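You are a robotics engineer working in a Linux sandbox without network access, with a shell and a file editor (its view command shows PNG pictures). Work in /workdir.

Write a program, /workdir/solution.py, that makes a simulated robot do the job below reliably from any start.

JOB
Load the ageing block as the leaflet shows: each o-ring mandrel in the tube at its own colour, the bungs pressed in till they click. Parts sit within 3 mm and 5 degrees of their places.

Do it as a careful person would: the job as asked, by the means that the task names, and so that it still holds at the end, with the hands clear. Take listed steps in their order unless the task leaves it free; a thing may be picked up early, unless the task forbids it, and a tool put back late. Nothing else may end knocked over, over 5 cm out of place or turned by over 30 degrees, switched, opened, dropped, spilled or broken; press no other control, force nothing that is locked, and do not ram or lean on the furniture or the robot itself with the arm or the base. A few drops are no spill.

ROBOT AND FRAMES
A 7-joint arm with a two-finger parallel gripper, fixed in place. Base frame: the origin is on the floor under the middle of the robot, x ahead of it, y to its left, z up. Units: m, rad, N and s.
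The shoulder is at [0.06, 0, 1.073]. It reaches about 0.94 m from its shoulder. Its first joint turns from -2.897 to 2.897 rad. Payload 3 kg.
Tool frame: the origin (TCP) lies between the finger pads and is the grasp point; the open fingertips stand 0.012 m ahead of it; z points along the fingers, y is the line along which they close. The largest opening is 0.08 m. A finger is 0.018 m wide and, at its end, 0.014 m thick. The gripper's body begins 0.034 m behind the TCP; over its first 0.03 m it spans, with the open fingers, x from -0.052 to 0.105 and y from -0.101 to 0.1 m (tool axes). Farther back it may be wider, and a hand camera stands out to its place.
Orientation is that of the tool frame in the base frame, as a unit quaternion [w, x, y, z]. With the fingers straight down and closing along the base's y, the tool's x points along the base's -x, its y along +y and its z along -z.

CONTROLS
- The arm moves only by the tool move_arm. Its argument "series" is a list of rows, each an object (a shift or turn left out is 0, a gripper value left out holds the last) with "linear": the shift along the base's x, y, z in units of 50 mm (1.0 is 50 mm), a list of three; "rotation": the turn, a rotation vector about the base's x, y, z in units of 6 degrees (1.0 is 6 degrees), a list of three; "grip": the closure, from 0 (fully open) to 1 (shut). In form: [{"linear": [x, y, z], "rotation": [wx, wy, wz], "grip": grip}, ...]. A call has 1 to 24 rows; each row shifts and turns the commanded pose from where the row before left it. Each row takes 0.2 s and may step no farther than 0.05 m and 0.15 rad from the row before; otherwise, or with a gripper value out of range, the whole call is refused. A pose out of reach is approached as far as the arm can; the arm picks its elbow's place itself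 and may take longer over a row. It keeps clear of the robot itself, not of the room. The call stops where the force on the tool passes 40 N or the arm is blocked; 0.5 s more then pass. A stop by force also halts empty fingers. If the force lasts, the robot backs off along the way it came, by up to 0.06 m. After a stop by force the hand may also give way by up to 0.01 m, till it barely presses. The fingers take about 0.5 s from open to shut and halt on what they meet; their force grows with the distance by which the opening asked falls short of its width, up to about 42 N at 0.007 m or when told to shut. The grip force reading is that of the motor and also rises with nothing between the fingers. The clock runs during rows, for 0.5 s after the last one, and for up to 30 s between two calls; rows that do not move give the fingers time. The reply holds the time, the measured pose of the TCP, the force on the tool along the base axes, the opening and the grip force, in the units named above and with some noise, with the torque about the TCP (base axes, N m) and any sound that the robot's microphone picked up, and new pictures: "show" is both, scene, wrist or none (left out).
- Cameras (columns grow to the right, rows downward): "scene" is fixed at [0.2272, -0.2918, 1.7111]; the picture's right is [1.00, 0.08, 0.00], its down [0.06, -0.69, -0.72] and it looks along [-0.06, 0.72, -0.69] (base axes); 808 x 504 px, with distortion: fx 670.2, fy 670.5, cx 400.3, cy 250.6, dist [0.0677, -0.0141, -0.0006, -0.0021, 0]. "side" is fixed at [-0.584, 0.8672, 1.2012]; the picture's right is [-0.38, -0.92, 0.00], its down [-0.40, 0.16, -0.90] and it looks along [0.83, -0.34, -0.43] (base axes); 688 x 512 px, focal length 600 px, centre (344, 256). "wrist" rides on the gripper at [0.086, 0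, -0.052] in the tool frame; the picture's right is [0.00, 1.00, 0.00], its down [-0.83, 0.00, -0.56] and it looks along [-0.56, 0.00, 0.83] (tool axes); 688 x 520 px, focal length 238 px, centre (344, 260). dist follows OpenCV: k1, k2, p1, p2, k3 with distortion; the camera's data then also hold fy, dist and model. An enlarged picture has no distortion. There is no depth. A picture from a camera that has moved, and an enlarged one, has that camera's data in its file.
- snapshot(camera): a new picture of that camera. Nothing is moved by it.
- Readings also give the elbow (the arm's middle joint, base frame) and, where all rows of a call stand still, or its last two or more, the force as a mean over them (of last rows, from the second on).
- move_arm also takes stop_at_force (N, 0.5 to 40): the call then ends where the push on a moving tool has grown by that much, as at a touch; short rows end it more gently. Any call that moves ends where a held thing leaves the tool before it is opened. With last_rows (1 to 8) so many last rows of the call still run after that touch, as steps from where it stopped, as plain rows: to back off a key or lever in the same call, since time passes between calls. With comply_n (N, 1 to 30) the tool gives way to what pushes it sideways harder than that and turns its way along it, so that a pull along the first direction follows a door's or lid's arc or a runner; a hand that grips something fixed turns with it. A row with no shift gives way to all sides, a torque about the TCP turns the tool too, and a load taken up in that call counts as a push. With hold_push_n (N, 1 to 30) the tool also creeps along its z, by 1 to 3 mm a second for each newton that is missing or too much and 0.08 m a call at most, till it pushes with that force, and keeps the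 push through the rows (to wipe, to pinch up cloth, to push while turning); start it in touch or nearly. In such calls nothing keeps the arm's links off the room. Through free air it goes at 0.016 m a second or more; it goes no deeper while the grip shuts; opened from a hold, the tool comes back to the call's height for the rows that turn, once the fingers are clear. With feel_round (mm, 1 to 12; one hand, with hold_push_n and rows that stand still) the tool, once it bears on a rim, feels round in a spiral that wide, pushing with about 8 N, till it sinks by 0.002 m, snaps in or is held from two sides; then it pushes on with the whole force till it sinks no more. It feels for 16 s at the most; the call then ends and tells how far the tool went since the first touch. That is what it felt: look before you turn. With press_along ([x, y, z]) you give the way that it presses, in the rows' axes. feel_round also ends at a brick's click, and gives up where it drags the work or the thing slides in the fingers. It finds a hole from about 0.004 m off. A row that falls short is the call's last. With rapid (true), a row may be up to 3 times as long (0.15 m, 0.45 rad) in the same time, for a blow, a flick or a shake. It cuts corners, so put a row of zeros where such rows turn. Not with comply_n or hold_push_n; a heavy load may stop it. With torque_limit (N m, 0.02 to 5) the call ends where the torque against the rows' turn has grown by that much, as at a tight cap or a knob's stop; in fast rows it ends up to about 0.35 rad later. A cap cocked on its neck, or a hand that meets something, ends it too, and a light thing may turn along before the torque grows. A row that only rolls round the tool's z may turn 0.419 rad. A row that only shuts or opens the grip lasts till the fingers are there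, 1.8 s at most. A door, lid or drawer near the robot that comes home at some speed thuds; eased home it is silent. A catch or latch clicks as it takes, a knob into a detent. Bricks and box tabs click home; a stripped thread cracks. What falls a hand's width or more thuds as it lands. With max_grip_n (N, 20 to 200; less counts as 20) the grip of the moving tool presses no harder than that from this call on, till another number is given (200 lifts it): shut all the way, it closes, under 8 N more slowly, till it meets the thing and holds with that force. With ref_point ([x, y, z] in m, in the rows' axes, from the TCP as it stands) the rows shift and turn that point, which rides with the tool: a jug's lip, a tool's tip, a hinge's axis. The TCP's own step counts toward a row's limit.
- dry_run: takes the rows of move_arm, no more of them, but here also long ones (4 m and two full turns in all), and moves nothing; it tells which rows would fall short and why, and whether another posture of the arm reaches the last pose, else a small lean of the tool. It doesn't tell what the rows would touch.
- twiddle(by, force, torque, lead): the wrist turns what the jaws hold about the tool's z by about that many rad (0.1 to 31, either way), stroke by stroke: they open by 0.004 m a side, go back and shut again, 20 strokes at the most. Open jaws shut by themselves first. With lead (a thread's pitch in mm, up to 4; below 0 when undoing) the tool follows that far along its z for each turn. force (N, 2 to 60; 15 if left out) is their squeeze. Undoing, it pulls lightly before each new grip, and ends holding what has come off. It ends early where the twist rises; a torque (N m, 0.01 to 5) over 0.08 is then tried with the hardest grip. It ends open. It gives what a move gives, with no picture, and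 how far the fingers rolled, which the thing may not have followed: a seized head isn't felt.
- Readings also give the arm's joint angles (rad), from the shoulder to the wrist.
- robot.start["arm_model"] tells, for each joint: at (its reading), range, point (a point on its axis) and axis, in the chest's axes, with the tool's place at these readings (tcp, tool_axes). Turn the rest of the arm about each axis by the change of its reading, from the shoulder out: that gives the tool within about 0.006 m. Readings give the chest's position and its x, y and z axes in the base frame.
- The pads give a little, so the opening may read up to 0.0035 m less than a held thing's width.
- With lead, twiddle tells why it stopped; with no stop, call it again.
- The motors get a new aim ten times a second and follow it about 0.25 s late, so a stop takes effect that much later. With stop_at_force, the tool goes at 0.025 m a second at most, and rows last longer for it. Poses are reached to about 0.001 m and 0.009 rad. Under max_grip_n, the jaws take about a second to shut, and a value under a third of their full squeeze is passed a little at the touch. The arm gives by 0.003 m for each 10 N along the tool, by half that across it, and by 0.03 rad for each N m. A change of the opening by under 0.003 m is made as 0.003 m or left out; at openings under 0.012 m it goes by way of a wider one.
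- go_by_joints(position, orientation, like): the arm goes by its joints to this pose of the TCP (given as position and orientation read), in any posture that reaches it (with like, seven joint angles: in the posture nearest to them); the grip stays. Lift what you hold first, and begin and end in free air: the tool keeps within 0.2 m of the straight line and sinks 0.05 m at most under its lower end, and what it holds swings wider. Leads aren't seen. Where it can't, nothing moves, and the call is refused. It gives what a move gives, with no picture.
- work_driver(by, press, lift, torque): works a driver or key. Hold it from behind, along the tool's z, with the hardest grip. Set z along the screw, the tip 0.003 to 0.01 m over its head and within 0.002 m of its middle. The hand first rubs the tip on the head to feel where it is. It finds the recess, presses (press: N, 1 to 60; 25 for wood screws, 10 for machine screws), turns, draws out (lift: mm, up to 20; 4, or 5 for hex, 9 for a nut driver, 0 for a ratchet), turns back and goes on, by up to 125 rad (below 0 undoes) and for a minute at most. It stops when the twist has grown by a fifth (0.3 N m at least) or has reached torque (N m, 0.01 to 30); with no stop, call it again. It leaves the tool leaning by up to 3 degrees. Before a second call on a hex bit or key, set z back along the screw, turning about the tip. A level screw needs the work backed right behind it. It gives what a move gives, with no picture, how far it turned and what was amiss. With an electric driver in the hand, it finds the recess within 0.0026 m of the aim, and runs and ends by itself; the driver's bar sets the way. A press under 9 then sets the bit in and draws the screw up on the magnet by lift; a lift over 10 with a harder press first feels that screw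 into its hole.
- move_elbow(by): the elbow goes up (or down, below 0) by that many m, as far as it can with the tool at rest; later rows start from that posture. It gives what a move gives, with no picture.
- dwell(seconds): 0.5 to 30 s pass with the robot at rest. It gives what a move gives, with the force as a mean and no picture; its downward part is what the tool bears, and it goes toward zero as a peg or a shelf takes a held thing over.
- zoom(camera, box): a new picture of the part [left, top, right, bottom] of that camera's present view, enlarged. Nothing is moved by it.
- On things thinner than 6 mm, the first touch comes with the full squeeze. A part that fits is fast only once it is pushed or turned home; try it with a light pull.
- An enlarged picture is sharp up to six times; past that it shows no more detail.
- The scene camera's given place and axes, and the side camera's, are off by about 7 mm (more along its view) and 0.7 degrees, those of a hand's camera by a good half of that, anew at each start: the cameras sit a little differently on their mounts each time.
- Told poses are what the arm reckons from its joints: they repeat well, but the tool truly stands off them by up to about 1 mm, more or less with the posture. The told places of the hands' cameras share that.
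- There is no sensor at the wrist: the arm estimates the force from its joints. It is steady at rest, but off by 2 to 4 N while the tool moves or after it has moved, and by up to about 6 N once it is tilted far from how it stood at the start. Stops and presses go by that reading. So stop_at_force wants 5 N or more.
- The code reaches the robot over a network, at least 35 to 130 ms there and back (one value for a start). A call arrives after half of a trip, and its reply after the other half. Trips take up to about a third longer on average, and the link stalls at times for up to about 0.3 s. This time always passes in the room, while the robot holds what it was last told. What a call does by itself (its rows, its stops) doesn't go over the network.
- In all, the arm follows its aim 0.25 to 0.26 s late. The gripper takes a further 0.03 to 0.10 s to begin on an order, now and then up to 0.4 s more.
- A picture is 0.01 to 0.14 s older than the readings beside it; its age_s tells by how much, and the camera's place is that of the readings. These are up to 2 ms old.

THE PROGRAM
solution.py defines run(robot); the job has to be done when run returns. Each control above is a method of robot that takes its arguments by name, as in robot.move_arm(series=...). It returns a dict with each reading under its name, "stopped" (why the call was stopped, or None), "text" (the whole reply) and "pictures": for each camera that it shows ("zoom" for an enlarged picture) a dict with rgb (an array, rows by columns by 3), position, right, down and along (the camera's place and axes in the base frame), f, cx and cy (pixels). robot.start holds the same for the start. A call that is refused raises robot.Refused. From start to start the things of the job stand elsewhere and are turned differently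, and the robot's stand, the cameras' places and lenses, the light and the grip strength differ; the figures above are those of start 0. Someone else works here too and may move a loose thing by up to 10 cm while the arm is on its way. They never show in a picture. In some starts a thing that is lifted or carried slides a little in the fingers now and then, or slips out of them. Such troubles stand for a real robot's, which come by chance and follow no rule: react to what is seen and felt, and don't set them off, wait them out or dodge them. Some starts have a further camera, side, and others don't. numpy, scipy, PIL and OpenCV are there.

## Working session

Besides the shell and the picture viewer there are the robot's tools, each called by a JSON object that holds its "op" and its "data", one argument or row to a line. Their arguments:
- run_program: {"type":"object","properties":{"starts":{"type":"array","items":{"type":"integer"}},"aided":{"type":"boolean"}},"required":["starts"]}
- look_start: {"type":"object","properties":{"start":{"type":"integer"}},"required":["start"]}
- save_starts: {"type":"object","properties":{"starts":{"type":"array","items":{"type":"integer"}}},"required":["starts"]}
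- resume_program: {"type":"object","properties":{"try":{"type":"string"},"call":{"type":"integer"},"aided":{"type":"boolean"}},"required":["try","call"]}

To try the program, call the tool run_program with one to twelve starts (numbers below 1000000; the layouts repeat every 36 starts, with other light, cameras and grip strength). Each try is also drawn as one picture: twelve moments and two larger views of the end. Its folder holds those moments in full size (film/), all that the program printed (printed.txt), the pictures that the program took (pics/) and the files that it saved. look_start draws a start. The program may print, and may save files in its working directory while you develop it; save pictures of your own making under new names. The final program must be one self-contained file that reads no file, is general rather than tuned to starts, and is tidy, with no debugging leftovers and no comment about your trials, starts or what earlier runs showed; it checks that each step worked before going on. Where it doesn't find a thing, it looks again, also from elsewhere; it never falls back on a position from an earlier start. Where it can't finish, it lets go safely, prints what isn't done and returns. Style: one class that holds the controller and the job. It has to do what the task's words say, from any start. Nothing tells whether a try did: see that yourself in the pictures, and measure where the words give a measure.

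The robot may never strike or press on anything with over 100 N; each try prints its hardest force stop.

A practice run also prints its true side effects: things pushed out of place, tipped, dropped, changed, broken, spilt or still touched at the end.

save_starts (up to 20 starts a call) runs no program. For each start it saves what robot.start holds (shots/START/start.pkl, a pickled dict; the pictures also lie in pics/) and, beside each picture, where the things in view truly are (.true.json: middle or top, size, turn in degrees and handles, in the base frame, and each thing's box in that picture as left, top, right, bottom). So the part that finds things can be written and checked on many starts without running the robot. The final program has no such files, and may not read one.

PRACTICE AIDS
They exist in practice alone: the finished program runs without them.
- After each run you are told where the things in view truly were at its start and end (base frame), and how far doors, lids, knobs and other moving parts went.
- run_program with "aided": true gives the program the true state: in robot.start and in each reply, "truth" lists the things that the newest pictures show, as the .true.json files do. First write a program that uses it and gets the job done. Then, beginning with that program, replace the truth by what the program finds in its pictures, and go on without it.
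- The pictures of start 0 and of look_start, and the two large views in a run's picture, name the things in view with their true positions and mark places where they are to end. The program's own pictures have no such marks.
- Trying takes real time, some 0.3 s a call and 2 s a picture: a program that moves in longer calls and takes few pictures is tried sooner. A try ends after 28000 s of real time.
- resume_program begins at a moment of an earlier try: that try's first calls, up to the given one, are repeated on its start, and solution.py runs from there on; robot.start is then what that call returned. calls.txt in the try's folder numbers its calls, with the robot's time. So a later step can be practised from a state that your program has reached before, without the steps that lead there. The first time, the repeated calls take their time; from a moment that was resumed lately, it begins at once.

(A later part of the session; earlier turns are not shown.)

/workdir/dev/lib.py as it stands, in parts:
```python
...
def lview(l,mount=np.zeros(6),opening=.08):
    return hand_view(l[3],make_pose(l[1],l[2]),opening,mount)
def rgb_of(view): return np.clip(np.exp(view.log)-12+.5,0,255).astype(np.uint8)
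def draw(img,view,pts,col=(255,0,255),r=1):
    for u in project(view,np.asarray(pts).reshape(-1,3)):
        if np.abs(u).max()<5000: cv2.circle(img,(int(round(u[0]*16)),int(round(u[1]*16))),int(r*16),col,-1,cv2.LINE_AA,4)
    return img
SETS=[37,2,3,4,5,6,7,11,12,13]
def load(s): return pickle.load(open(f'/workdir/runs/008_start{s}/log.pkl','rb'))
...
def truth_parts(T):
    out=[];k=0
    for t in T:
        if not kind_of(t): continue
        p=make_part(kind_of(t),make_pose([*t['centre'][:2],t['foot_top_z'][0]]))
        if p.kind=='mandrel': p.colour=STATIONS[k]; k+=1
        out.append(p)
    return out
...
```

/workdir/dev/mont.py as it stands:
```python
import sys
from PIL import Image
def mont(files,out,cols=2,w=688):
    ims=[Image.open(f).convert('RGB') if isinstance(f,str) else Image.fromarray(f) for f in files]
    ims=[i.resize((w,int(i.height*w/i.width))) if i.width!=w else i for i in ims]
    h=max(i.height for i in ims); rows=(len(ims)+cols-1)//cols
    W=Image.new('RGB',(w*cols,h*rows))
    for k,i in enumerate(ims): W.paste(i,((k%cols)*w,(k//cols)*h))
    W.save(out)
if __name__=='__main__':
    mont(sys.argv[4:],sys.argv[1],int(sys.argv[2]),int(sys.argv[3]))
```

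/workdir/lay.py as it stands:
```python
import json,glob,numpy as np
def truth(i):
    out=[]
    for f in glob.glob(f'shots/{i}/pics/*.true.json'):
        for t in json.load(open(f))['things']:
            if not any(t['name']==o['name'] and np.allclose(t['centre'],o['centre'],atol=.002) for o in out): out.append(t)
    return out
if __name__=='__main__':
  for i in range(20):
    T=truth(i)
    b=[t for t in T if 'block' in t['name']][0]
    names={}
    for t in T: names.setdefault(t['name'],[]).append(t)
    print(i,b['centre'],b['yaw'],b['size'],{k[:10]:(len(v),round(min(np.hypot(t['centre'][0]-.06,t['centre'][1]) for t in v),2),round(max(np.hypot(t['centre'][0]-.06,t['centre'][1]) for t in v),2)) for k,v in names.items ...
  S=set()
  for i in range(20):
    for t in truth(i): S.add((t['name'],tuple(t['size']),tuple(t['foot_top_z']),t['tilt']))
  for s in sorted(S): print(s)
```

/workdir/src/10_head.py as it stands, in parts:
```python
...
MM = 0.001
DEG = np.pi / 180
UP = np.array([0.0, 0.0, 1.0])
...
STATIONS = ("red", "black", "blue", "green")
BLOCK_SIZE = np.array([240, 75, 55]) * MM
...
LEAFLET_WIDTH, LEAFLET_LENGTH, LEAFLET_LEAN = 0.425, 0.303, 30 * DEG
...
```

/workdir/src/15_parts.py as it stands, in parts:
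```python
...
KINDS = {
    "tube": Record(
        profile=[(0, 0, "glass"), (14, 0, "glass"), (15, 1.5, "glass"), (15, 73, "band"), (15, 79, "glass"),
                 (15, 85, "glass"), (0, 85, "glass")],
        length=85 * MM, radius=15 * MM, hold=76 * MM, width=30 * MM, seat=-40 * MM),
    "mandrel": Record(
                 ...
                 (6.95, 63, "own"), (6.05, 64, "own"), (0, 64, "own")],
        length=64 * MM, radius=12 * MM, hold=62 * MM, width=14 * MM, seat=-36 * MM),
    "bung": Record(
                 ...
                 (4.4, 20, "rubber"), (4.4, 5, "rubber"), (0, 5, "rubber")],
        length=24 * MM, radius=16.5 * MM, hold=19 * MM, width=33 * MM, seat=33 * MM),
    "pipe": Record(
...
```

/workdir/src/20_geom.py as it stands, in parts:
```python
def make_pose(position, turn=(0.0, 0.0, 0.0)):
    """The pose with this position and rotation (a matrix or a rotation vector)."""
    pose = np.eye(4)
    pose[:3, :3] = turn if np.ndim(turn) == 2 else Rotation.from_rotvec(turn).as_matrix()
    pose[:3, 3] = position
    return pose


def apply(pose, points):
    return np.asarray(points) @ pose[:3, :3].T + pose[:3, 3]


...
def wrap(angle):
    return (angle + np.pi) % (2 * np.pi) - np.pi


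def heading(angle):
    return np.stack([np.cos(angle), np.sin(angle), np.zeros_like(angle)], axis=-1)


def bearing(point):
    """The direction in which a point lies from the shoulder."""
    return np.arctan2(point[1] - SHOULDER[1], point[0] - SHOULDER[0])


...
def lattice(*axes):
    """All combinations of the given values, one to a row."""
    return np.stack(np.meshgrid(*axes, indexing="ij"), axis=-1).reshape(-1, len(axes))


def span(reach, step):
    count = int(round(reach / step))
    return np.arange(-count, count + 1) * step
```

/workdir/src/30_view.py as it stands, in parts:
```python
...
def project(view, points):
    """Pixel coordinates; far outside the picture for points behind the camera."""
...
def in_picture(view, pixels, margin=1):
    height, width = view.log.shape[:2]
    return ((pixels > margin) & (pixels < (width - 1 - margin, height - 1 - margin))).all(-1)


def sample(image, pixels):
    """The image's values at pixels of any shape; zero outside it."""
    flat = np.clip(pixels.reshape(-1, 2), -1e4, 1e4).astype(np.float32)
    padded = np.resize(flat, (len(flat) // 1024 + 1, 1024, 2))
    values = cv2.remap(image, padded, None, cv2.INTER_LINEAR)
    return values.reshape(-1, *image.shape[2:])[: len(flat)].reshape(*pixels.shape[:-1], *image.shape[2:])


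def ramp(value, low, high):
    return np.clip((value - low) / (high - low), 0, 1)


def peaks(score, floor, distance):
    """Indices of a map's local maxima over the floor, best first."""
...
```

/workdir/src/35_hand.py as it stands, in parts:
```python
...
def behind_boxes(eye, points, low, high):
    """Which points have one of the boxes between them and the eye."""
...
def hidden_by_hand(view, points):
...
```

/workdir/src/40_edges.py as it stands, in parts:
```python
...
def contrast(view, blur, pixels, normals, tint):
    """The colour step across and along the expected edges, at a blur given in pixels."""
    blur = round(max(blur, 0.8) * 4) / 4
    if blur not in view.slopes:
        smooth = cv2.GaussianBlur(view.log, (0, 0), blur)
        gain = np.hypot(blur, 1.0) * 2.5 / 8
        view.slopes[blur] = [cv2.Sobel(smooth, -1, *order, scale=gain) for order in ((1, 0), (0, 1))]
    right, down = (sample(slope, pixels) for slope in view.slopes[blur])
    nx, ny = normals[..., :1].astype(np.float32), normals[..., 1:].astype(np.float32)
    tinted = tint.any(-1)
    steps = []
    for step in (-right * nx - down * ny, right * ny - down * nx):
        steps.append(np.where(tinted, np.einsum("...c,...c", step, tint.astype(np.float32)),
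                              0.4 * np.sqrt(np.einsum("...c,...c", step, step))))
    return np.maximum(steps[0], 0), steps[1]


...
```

View /workdir/pics/sc_a.png

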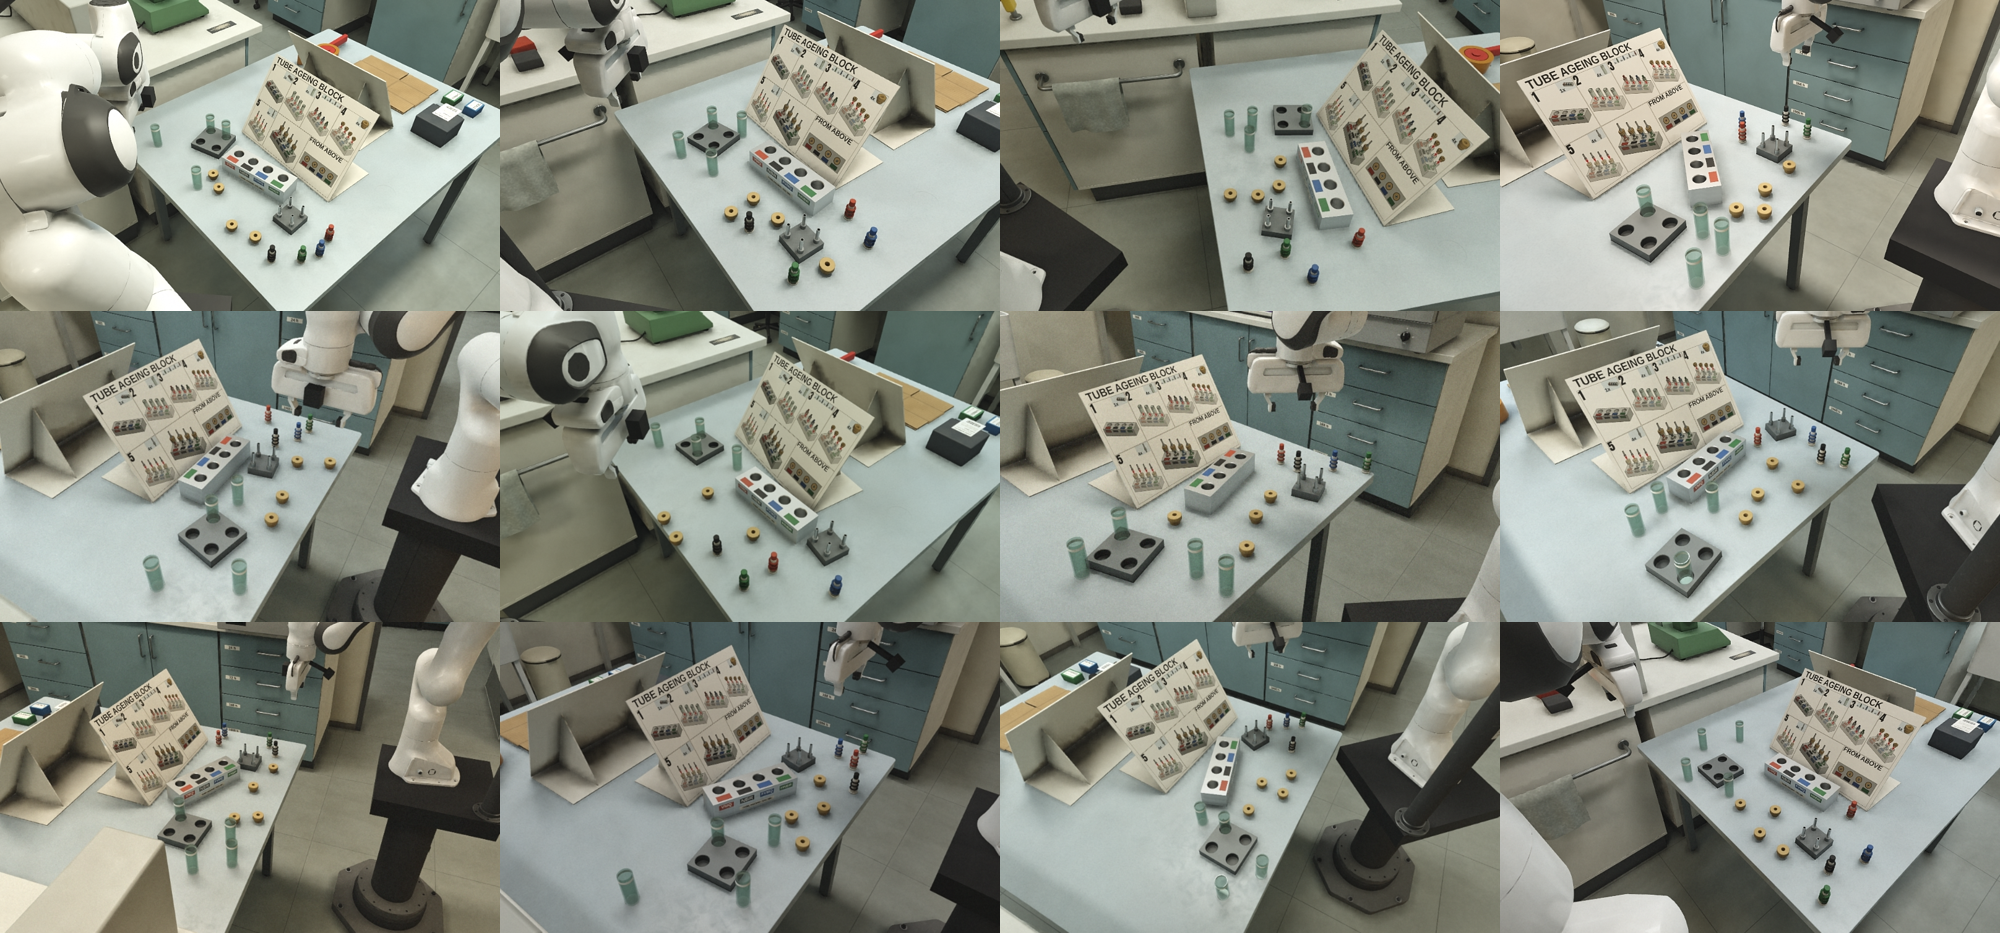

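```bash
cd /workdir/dev && cat > t11.py <<'EOF'
from lib import *
cal=pickle.load(open('cal.pkl','rb'))
A=np.array([[1/3,1/3,1/3],[1,-1,0],[.5,.5,-1]],np.float32)
ims=[]
for s in (5,11):
    L=load(s); mount,B=cal[s]
    V=[lview(l,mount) for l in L if l[0]=='survey']
    v=V[4]
    g=lattice(span(.25,.01),span(.25,.01),[0])+[B[0,3],B[1,3],.73]-heading(bearing(B[:3,3]))*.12
    px=project(v,g); ok=in_picture(v,px)&~hidden_by_hand(v,g)
    c=sample(v.log,px[ok]); b=c[:,2]-c[:,0]+c.mean(1); ref=np.median(c[b>np.percentile(b,55)],0)
    for v in (V[1],V[4]):
        S=(cv2.GaussianBlur(v.log,(0,0),.8)-ref)@A.T
        ims+= [np.dstack([np.clip(128+S[...,0]*85,0,255)]*3).astype(np.uint8), cv2.applyColorMap(np.clip(128+S[...,1]*600,0,255).astype(np.uint8),cv2.COLORMAP_JET)[...,::-1].copy(), cv2.applyColorMap(np.clip(128+S[...,2]*600,0,255).astype(np.uint8),cv2.COLORMAP_JET)[...,::-1].copy()]
    if s==5:
        v=V[4]; S=(cv2.GaussianBlur(v.log,(0,0),2)-ref)@A.T
        for n,(u,w) in dict(cream1=(400,345),cream2=(290,390),cream3=(240,430),floor=(80,120),floor2=(620,20),cab=(30,250),blocktop=(345,205),rack=(520,240),white=(670,380),finger=(170,420),pad=(245,360)).items(): print(n,S[w,u])
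mont(ims[:6],'/workdir/pics/sh.png',3,660)
EOF
python3 t11.py
```

```text
cream1 [-0.21   0.079  0.135]
cream2 [-0.14   0.075  0.134]
cream3 [-0.077  0.07   0.123]
floor [-0.373  0.022  0.108]
floor2 [-0.351  0.068  0.167]
cab [-0.613 -0.13  -0.048]
blocktop [0.163 0.032 0.013]
rack [-0.563  0.022  0.05 ]
white [-0.155  0.031  0.078]
finger [-0.728  0.04   0.121]
pad [-1.542  0.059  0.06 ]
```

View /workdir/pics/sh.png

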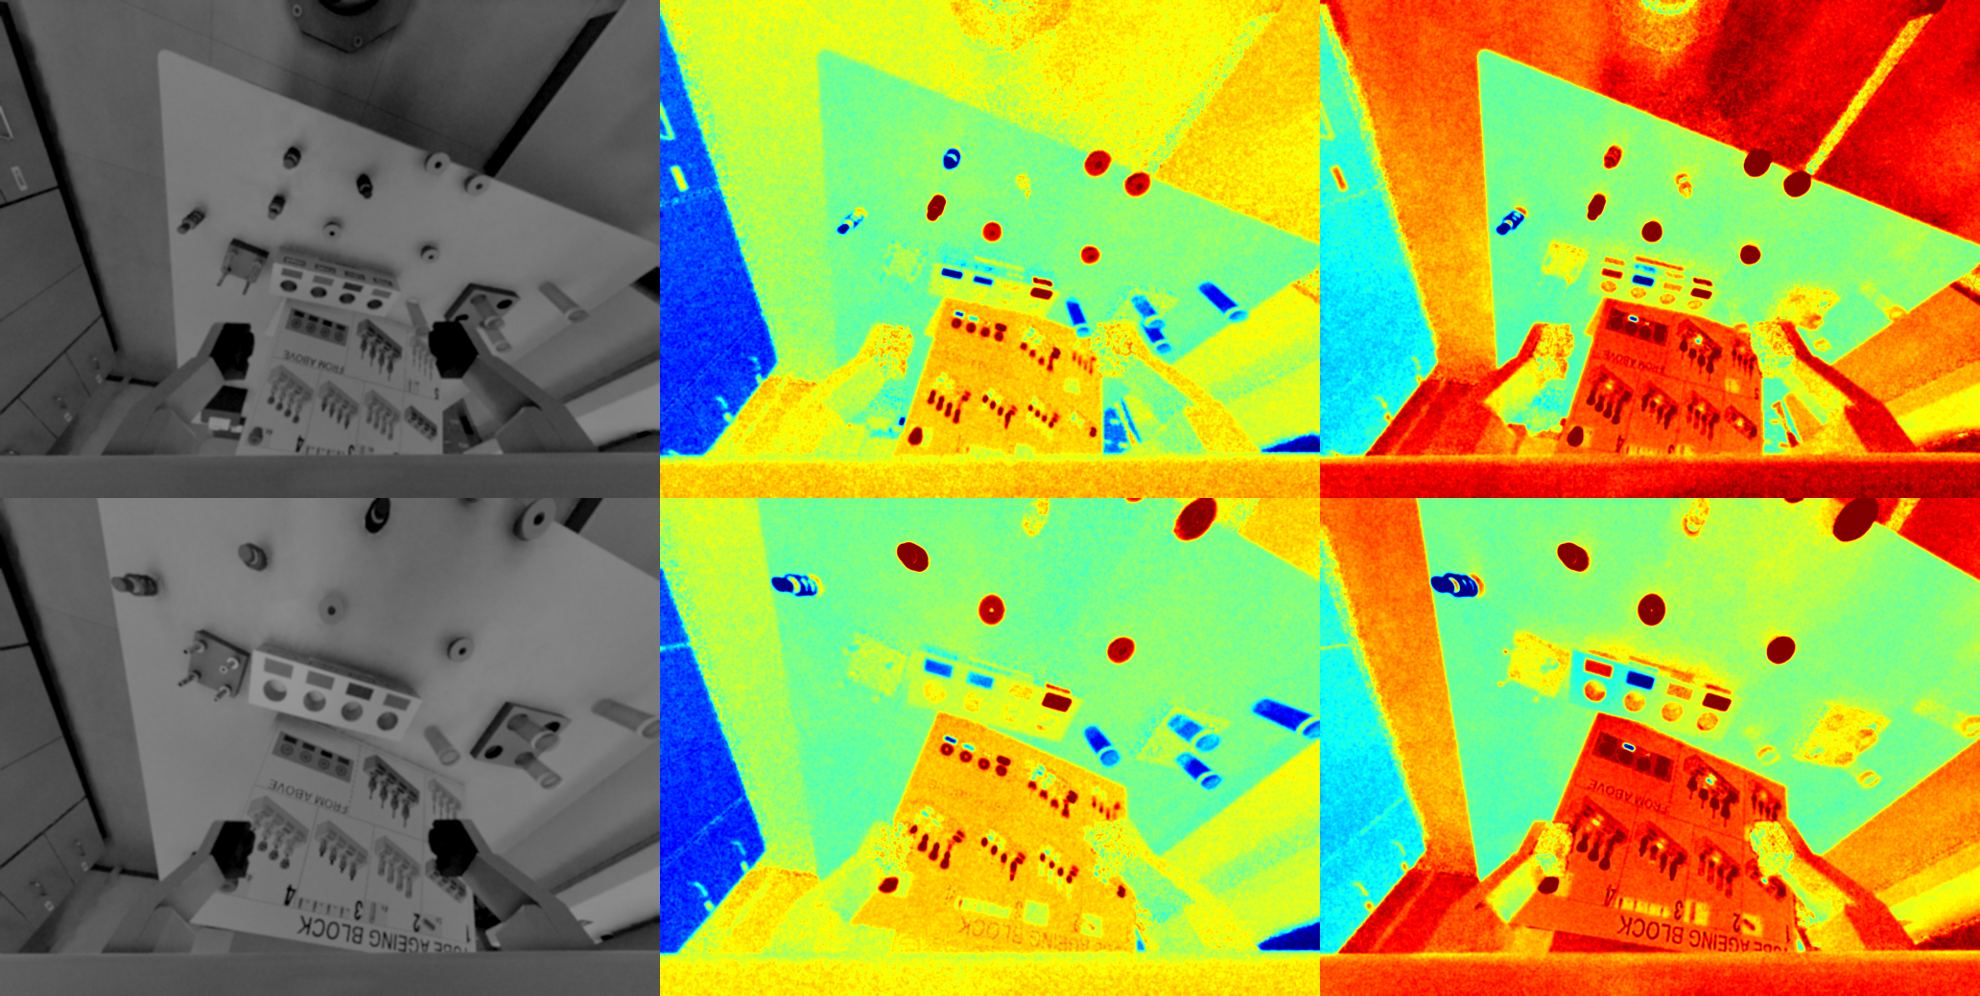

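```bash
cd /workdir/dev && cat > t12.py <<'EOF'
from lib import *
cal=pickle.load(open('cal.pkl','rb'))
ims=[]
for s in (2,11,3):
    L=load(s); mount,B=cal[s]
    V=[lview(l,mount) for l in L if l[0] in('survey','hoverw','calw')]
    parts=truth_parts(L[-1][1])
    P=np.mean([p.pose[:3,3] for p in parts if p.kind=='pipe'],0)
    R=[p.pose[:3,3] for p in parts if p.kind=='tube' and p.pose[2,3]>.732]
    for c,hs in ((P,(.748,.752,.756)),(R[0],(.744,.748,.752))):
      for h in hs:
        xs=span(.1 if c is not P else .06,.0005 if c is not P else .0003); g=lattice(xs,xs,[0])+[c[0],c[1],h]
        acc=[]
        for v in V:
            px=project(v,g); ok=in_picture(v,px)&~hidden_by_hand(v,g)
            a=sample(v.log,px); a[~ok]=np.nan; acc.append(a)
        m=np.nanmedian(acc,0).reshape(len(xs),len(xs),3)
        ims.append(np.clip(np.exp(np.nan_to_num(m))-12,0,255).astype(np.uint8)[:400,:400])
mont(ims,'/workdir/pics/o.png',6,340)
EOF
python3 t12.py 2>/dev/null
```

```text
(no output)
```

View /workdir/pics/o.png

```text
The path /workdir/pics/o.png does not exist. Please provide a valid path.
```

```bash
cd /workdir/dev && sed -i 's/^    R=\[p.pose.*/    R=[p.pose[:3,3] for p in parts if p.kind=="tube" and p.pose[2,3]>.732] or [P]/' t12.py && sed -i 's/for s in (2,11,3)/for s in (2,5,3)/' t12.py && python3 t12.py 2>&1 | grep -v Warn | tail -5
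```

```text
(no output)
```

View /workdir/pics/o.png

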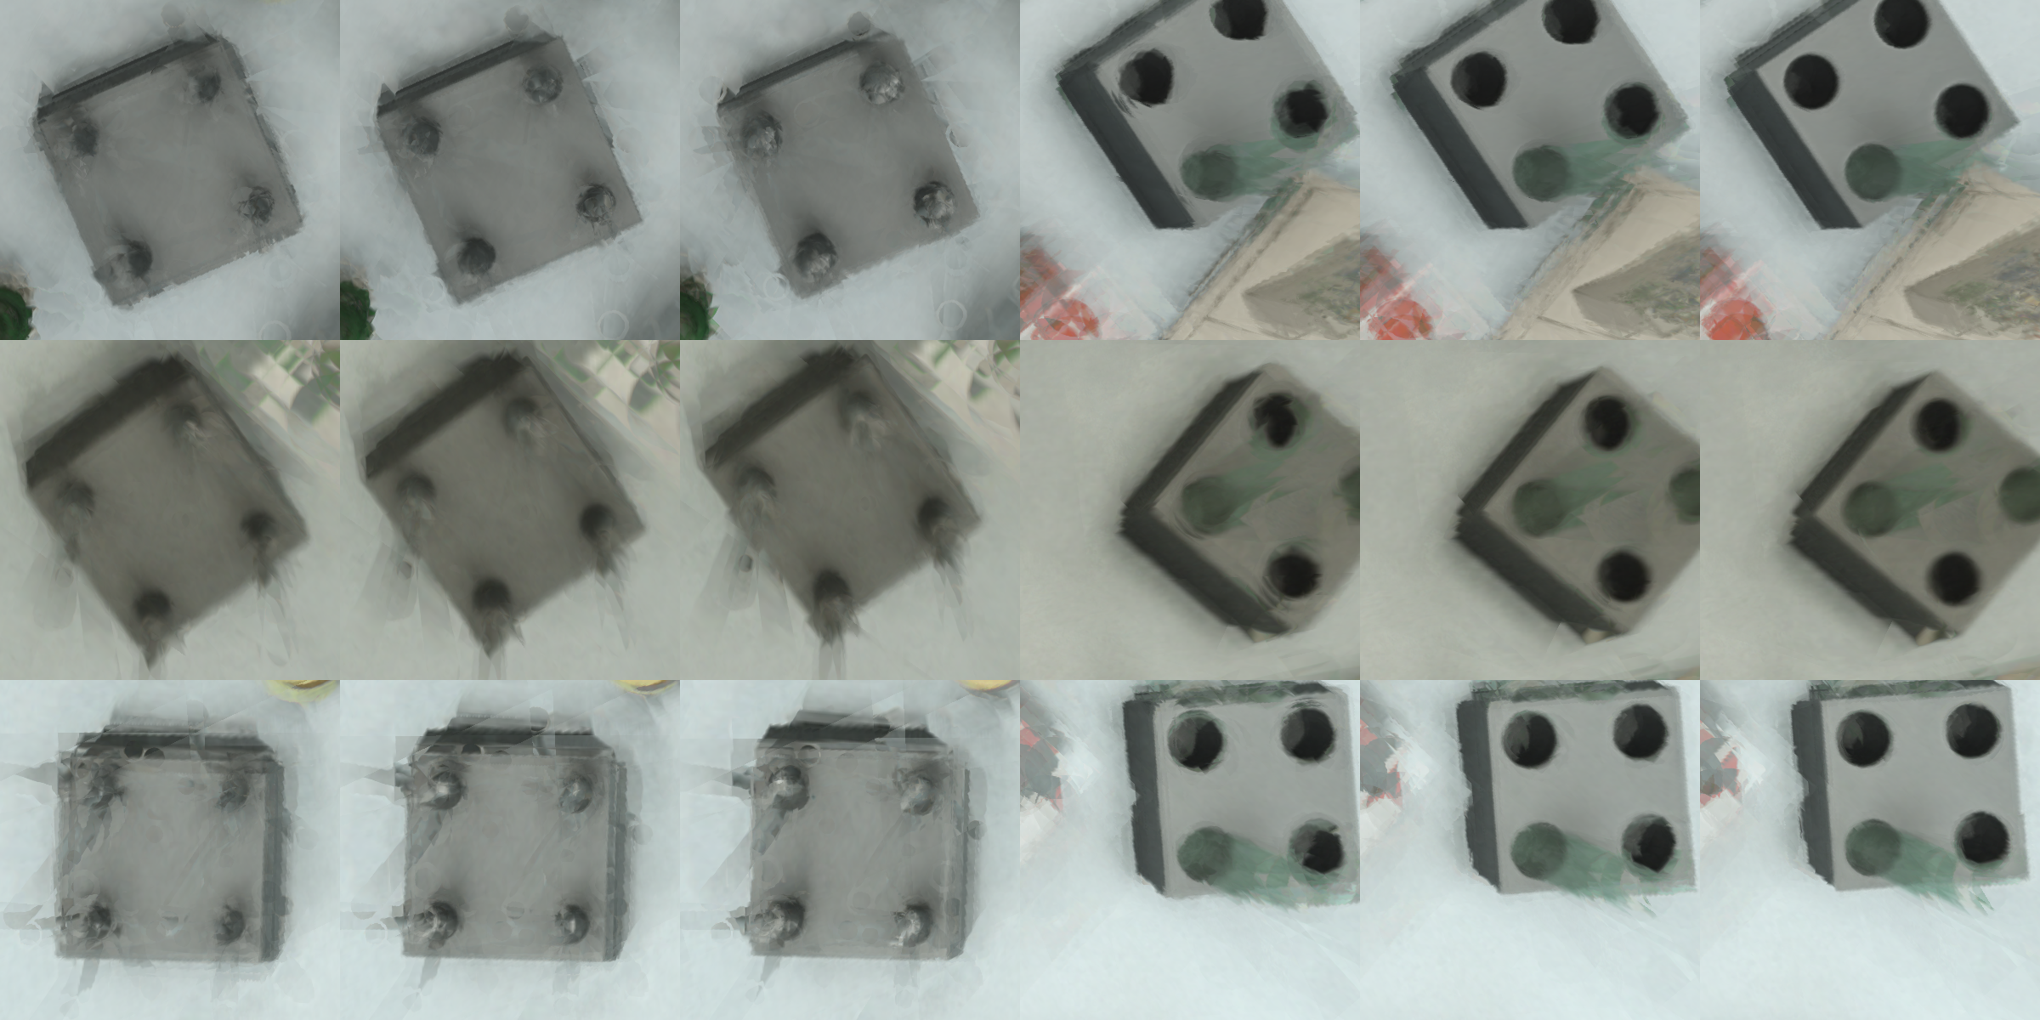

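```bash
cd /workdir && cat >> src/10_head.py <<'EOF'

# Colours as they differ from the bench's: brightness, red over green, yellow over blue; and their spread.
SHADE_AXES = np.array([[1 / 3, 1 / 3, 1 / 3], [1, -1, 0], [0.5, 0.5, -1]], np.float32)
SHADES = {
    "bench": ((-0.05, 0.0, 0.0), (0.2, 0.035, 0.045)),
    "card": ((-0.2, 0.075, 0.135), (0.5, 0.04, 0.055)),
    "slate": ((-0.6, 0.02, 0.04), (0.3, 0.04, 0.045)),
    "glass": ((-0.55, -0.16, 0.02), (0.4, 0.07, 0.08)),
    "rubber": ((-0.25, 0.18, 0.44), (0.35, 0.08, 0.14)),
    "red": ((-0.8, 0.65, 0.52), (0.7, 0.25, 0.22)),
    "green": ((-0.9, -0.35, 0.2), (0.6, 0.17, 0.11)),
    "blue": ((-0.8, -0.22, -0.43), (0.6, 0.14, 0.2)),
    "black": ((-1.6, 0.05, 0.06), (0.55, 0.1, 0.1)),
}

# The square holders of tubes and pipes.
HOLDER_WIDTHS, HOLDER_HEIGHT = {"rack": 110 * MM, "stand": 70 * MM}, 22 * MM
PIPE_PITCH = 46 * MM
EOF
cat > src/50_spot.py <<'EOF'


def make_box(pose, low, high):
    return Record(pose=pose, low=np.array(low, float), high=np.array(high, float))


def block_box(pose):
    return make_box(pose, BLOCK_SIZE * [-0.5, -0.5, -1], BLOCK_SIZE * [0.5, 0.5, 0])


def leaflet_box(x, y, yaw, bench):
    """The leaflet's face, by the middle of its lower edge and the way it looks."""
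    pose = make_pose([x, y, bench], UP * yaw) @ make_pose([0, 0, 0], [0, -LEAFLET_LEAN, 0])
    return make_box(pose, [-3 * MM, -LEAFLET_WIDTH / 2, 0], [0, LEAFLET_WIDTH / 2, LEAFLET_LENGTH])


def holder_box(name, x, y, yaw, bench):
    half = HOLDER_WIDTHS[name] / 2
    return make_box(make_pose([x, y, bench], UP * yaw), [-half, -half, 0], [half, half, HOLDER_HEIGHT])


def box_distance(box, points):
    local = apply(np.linalg.inv(box.pose), points)
    return np.linalg.norm(local - np.clip(local, box.low, box.high), axis=-1)


def open_pixels(view, boxes):
    """A mask of the picture: one where neither the hand nor one of the boxes shows."""
    height, width = view.log.shape[:2]
    pixels = lattice(np.arange(0, height, 4), np.arange(0, width, 4))[:, ::-1] + 1.5
    ends = view.eye + np.c_[(pixels - view.centre) / view.focal, np.ones(len(pixels))] @ view.axes
    covered = hidden_by_hand(view, ends)
    for box in boxes:
        to_box = np.linalg.inv(box.pose)
        covered |= behind_boxes(apply(to_box, view.eye), apply(to_box, ends), box.low[None], box.high[None])
    mask = (~covered).reshape(-1, (width + 3) // 4).astype(np.float32)
    return cv2.resize(mask, None, fx=4, fy=4)[:height, :width]


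def bench_colour(views, block):
    """The colour of the bench: the palest and bluest of what lies round the block."""
    points = apply(block, lattice(span(0.2, 0.01), span(0.12, 0.01), [-BLOCK_SIZE[2]]))
    colours = []
    for view in views:
        pixels = project(view, points)
        colours.append(sample(view.log, pixels)[sample(open_pixels(view, [block_box(block)]), pixels) > 0.99])
    colours = np.concatenate(colours)
    paleness = colours @ SHADE_AXES.T @ [1, -3, -3]
    return np.median(colours[paleness > np.percentile(paleness, 60)], axis=0)


def shade_map(view, bench, name):
    """How much each pixel is of the named shade, from 0 to 1."""
    middle, spread = (np.array(values, np.float32) for values in SHADES[name])
    off = ((cv2.GaussianBlur(view.log, (0, 0), 0.8) - bench) @ SHADE_AXES.T - middle) / spread
    return 1 / (1 + np.einsum("...c,...c", off, off) ** 2 / 2)


def spot_leaflet(views, bench, block):
    """The leaflet's face, found by the step from card to anything else along its outline."""
    height = block[2, 3] - BLOCK_SIZE[2]
    masks = [open_pixels(view, [block_box(block)]) for view in views]
    layers = [np.dstack([shade_map(view, bench, "card") * mask, mask]) for view, mask in zip(views, masks)]
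    across, upward = np.linspace(-0.47, 0.47, 10) * LEAFLET_WIDTH, np.linspace(0.05, 0.95, 6) * LEAFLET_LENGTH
    sides = [(lattice([0], across, [0]), -UP), (lattice([0], across, [LEAFLET_LENGTH]), UP)]
    sides += [(lattice([0], [side * LEAFLET_WIDTH / 2], upward), [0, side, 0]) for side in (-1, 1)]
    best = np.array([*block[:2, 3] + heading(bearing(block[:3, 3]))[:2] * 0.1, bearing(block[:3, 3]) + np.pi])
    for reach, step, swing in ((0.3, 20 * MM, 75 * DEG), (24 * MM, 6 * MM, 9 * DEG), (6 * MM, 2 * MM, 2 * DEG)):
        border = [np.vstack([points + side * 0.8 * step * np.array(out) for points, out in sides]) for side in (-1, 1)]
        places = lattice(span(reach, step), span(reach, step), [0])
        scores = {}
        for yaw in best[2] + span(swing, step / 0.2):
            points = apply(leaflet_box(*best[:2], yaw, height).pose, np.array(border)) + places[:, None, None]
            steps = 0
            for view, layer in zip(views, layers):
                inside, outside = sample(layer, project(view, points)).transpose(1, 0, 2, 3)
                steps = steps + (inside[..., 0] * outside[..., 1] - outside[..., 0] * inside[..., 1]).mean(1) / len(views)
            scores[(*best[:2] + places[steps.argmax(), :2], yaw)] = steps.max()
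        best = np.array(max(scores, key=scores.get))
    return leaflet_box(*best, height), max(scores.values())


def make_chart(views, bench, middle, reach, height, boxes):
    """Views of the bench, to be laid over one another on a grid; what the boxes hide doesn't count."""
    steps = span(reach, CELL)
    return Record(views=views, bench=bench, cells=lattice(steps, steps, [0]).reshape(len(steps), -1, 3)
                  + [*middle[:2], height], masks=[open_pixels(view, boxes) for view in views])


def agreement(chart, name, heights):
    """For each cell, how well all views show a shade at these heights over it, and how many views see it."""
    total, weight = 0.0, 1e-6
    for view, mask in zip(chart.views, chart.masks):
        layer = np.dstack([np.log(shade_map(view, chart.bench, name) + 0.3) * mask, mask])
        for height in heights:
            values = sample(layer, project(view, chart.cells + UP * height))
            total, weight = total + values[..., 0], weight + values[..., 1]
    seen = weight / len(heights)
    return (np.exp(total / weight) - 0.3) * ramp(seen, 0.2, 0.8), seen


def stands_out(level, distance, radius, rim):
    """A map's mean where `distance` is under the radius, less its mean in a rim round that."""
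    inside, around = distance <= radius, (distance > radius + CELL) & (distance <= radius + CELL + rim)
    return cv2.filter2D(level.astype(np.float32), -1, inside / inside.sum() - around / around.sum())


def spot_standing(chart, kind, shade):
    """Where parts of a kind seem to stand, with their scores, best first."""
    heights, radius = KINDS[kind].body
    level, _ = agreement(chart, shade, heights)
    distance = np.hypot(*np.meshgrid(span(0.04, CELL), span(0.04, CELL)))
    score = stands_out(level, distance, radius, 9 * MM)
    return [(score[tuple(index)], chart.cells[tuple(index)]) for index in peaks(score, 0.1, round(20 * MM / CELL))]


def spot_holder(chart, name):
    """The likeliest place of a square holder, and its score."""
    level, _ = agreement(chart, "slate", [HOLDER_HEIGHT])
    x, y = np.meshgrid(span(0.1, CELL), span(0.1, CELL), indexing="ij")
    best = (0.0, None)
    for yaw in np.arange(0, 90, 3) * DEG:
        distance = np.maximum(np.abs(x * np.cos(yaw) + y * np.sin(yaw)), np.abs(y * np.cos(yaw) - x * np.sin(yaw)))
        score = stands_out(level, distance, HOLDER_WIDTHS[name] / 2, 12 * MM)
        cell = chart.cells.reshape(-1, 3)[score.argmax()]
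        if score.max() > best[0]:
            best = (score.max(), holder_box(name, *cell[:2], yaw, cell[2]))
    return best
EOF
python3 - <<'EOF'
import re
p='/workdir/src/15_parts.py'; s=open(p).read()
s=s.replace("seat=-40 * MM)","seat=-40 * MM,\n        body=(np.array([12, 30, 48, 66]) * MM, 12 * MM))")
s=s.replace("seat=-36 * MM)","seat=-36 * MM,\n        body=(np.array([27, 39, 52, 62]) * MM, 6 * MM))")
s=s.replace("seat=33 * MM)","seat=33 * MM,\n        body=(np.array([22]) * MM, 15 * MM))")
open(p,'w').write(s)
p='/workdir/src/10_head.py'; s=open(p).read()
s+="CELL = 3 * MM\n"
open(p,'w').write(s)
EOF
cat > dev/t13.py <<'EOF'
from lib import *
import time
cal=pickle.load(open('cal.pkl','rb'))
ims=[]
for s in SETS:
    L=load(s); mount,B=cal[s]
    V=[lview(l,mount) for l in L if l[0]=='survey']
    parts=truth_parts(L[-1][1])
    t0=time.time(); ref=bench_colour(V,B); lf,sc=spot_leaflet(V,ref,B); t1=time.time()
    ch=make_chart(V,ref,B[:3,3],.55,B[2,3]-.055,[block_box(B),lf])
    print(s,np.exp(ref).round(),'leaflet',round(sc,2),apply(np.linalg.inv(B),lf.pose[:3,3]),round(wrap(np.arctan2(lf.pose[1,1],lf.pose[0,1])-np.pi/2-bearing(B[:3,3])-np.pi)/DEG),round(t1-t0,1))
    img=rgb_of(V[4])
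    draw(img,V[4],apply(lf.pose,lattice([0],span(.2125,.0125),[0,.303])),r=1);draw(img,V[4],apply(lf.pose,lattice([0],[-.2125,.2125],np.linspace(0,.303,20))),r=1)
    for kind,shade in [('tube','glass'),('bung','rubber')]+[('mandrel',c) for c in STATIONS]:
        f=spot_standing(ch,kind,shade)[:(6 if kind!='mandrel' else 3)]
        T=[p.pose[:2,3] for p in parts if p.kind==kind and p.colour in(None,shade)]
        print('   ',shade,' '.join(f"{a:.2f}({min(np.linalg.norm(c[:2]-t) for t in T)*1e3:.0f})" for a,c in f),end=' |')
    print()
    for n in HOLDER_WIDTHS:
        a,h=spot_holder(ch,n); w=h.high[0]
        draw(img,V[4],apply(h.pose,lattice([-w,w],[-w,w],[.022])),(255,0,0),2)
        pp=apply(h.pose,lattice([-.023,.023],[-.023,.023],[0]))
        print('   ',n,round(a,2),[round(min(np.linalg.norm(q[:2]-p.pose[:2,3]) for q in pp)*1e3) for p in parts if p.kind=='pipe'] if n=='stand' else '',end='')
    print('  t',round(time.time()-t1,1)); ims.append(img)
mont(ims,'/workdir/pics/o.png',4,500)
EOF
cd dev; python3 t13.py
```

```text
37 [222. 228. 217.] leaflet 0.1 [-0.111  0.091 -0.055] -28 1.3
    glass 0.46(3) 0.42(1) 0.40(3) 0.21(16) 0.16(769) 0.15(827) |    rubber 0.76(2) 0.74(2) 0.74(0) 0.68(154) 0.50(718) 0.16(829) |    red 0.36(3) |    black 0.58(400) 0.54(358) 0.50(188) |    blue 0.33(2) |    green 0.39(3) |
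    rack 0.46     stand 0.39 [366, 413, 364, 410]  t 2.9
2 [197. 207. 206.] leaflet 0.12 [-0.075  0.097 -0.055] -9 0.9
    glass 0.45(3) 0.44(2) 0.43(7) 0.27(8) 0.26(38) 0.14(909) |    rubber 0.79(1) 0.77(70) 0.75(2) 0.75(3) |    red 0.38(6) |    black 0.43(3) 0.42(352) 0.40(258) |    blue 0.30(1) |    green 0.36(1) |
    rack 0.43     stand 0.59 [2, 2, 1, 1]  t 2.3
3 [225. 239. 238.] leaflet 0.13 [ 0.1    0.108 -0.055] -23 1.1
    glass 0.41(4) 0.40(4) 0.34(4) 0.22(5) |    rubber 0.69(2) 0.69(109) 0.68(1) 0.64(0) |    red 0.40(2) |    black 0.45(478) 0.42(3) 0.39(262) |    blue 0.32(2) |    green 0.38(2) |
    rack 0.4     stand 0.48 [1, 2, 2, 2]  t 2.4
4 [183. 187. 187.] leaflet 0.16 [-0.031 -0.073 -0.055] -21 1.1
    glass 0.46(9) 0.36(6) 0.31(1) 0.15(606) 0.15(1) 0.10(491) |    rubber 0.84(91) 0.84(1) 0.83(1) 0.82(2) |    red 0.43(1) |    black 0.48(236) 0.46(371) 0.44(263) |    blue 0.43(1) |    green 0.40(1) |
    rack 0.38     stand 0.51 [1, 1, 2, 2]  t 2.1
5 [185. 191. 180.] leaflet 0.11 [-0.13   0.095 -0.055] -28 0.9
    glass 0.50(12) 0.47(6) 0.24(28) 0.19(9) 0.16(802) 0.15(13) |    rubber 0.82(188) 0.81(1) 0.80(1) 0.76(2) 0.48(827) 0.37(902) |    red 0.44(4) |    black 0.46(184) 0.41(224) 0.41(3) |    blue 0.37(2) |    green 0.42(2) |
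    rack 0.4     stand 0.57 [2, 3, 0, 1]  t 2.1
6 [219. 214. 197.] leaflet 0.17 [-0.022 -0.1   -0.055] 10 1.0
    glass 0.46(10) 0.32(3) 0.29(2) 0.21(18) 0.14(811) |    rubber 0.78(93) 0.77(1) 0.75(2) 0.75(4) |    red 0.38(2) |    black 0.45(531) 0.44(491) 0.39(409) |    blue 0.32(3) |    green 0.31(5) |
    rack 0.52     stand 0.57 [0, 3, 2, 4]  t 2.3
7 [193. 207. 203.] leaflet 0.15 [ 0.025  0.084 -0.055] -29 1.0
    glass 0.48(6) 0.48(4) 0.48(6) 0.25(9) |    rubber 0.82(109) 0.79(2) 0.79(2) 0.79(2) 0.49(807) 0.46(706) |    red 0.41(5) |    black 0.54(442) 0.52(362) 0.43(267) |    blue 0.41(2) |    green 0.53(0) |
    rack 0.3     stand 0.56 [2, 4, 2, 3]  t 2.5
11 [199. 224. 234.] leaflet 0.11 [ 0.001  0.075 -0.055] -18 1.0
    glass 0.50(12) 0.47(14) 0.42(5) 0.40(1) 0.16(474) 0.11(381) |    rubber 0.83(82) 0.83(1) 0.80(2) 0.75(2) |    red 0.32(3) |    black 0.46(2) 0.39(235) 0.36(417) |    blue 0.33(3) |    green 0.35(3) |
    rack 0.47     stand 0.6 [1, 1, 1, 1]  t 2.2
12 [223. 227. 217.] leaflet 0.21 [ 0.051  0.093 -0.055] -21 1.1
    glass 0.44(3) 0.43(7) 0.41(3) 0.30(2) 0.18(798) 0.15(780) |    rubber 0.79(85) 0.79(1) 0.78(2) 0.76(0) |    red 0.47(5) |    black 0.46(4) 0.42(140) 0.41(96) |    blue 0.32(3) |    green 0.60(1) |
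    rack 0.43     stand 0.47 [2, 2, 2, 1]  t 2.4
13 [221. 216. 198.] leaflet 0.17 [-0.052  0.086 -0.055] -17 1.0
    glass 0.43(8) 0.34(2) 0.30(8) 0.28(0) 0.18(736) 0.15(835) |    rubber 0.84(78) 0.82(2) 0.81(1) 0.74(2) |    red 0.39(1) |    black 0.61(765) 0.46(136) 0.45(5) |    blue 0.33(4) |    green 0.45(1) |
    rack 0.49     stand 0.43 [357, 403, 355, 401]  t 2.4
```

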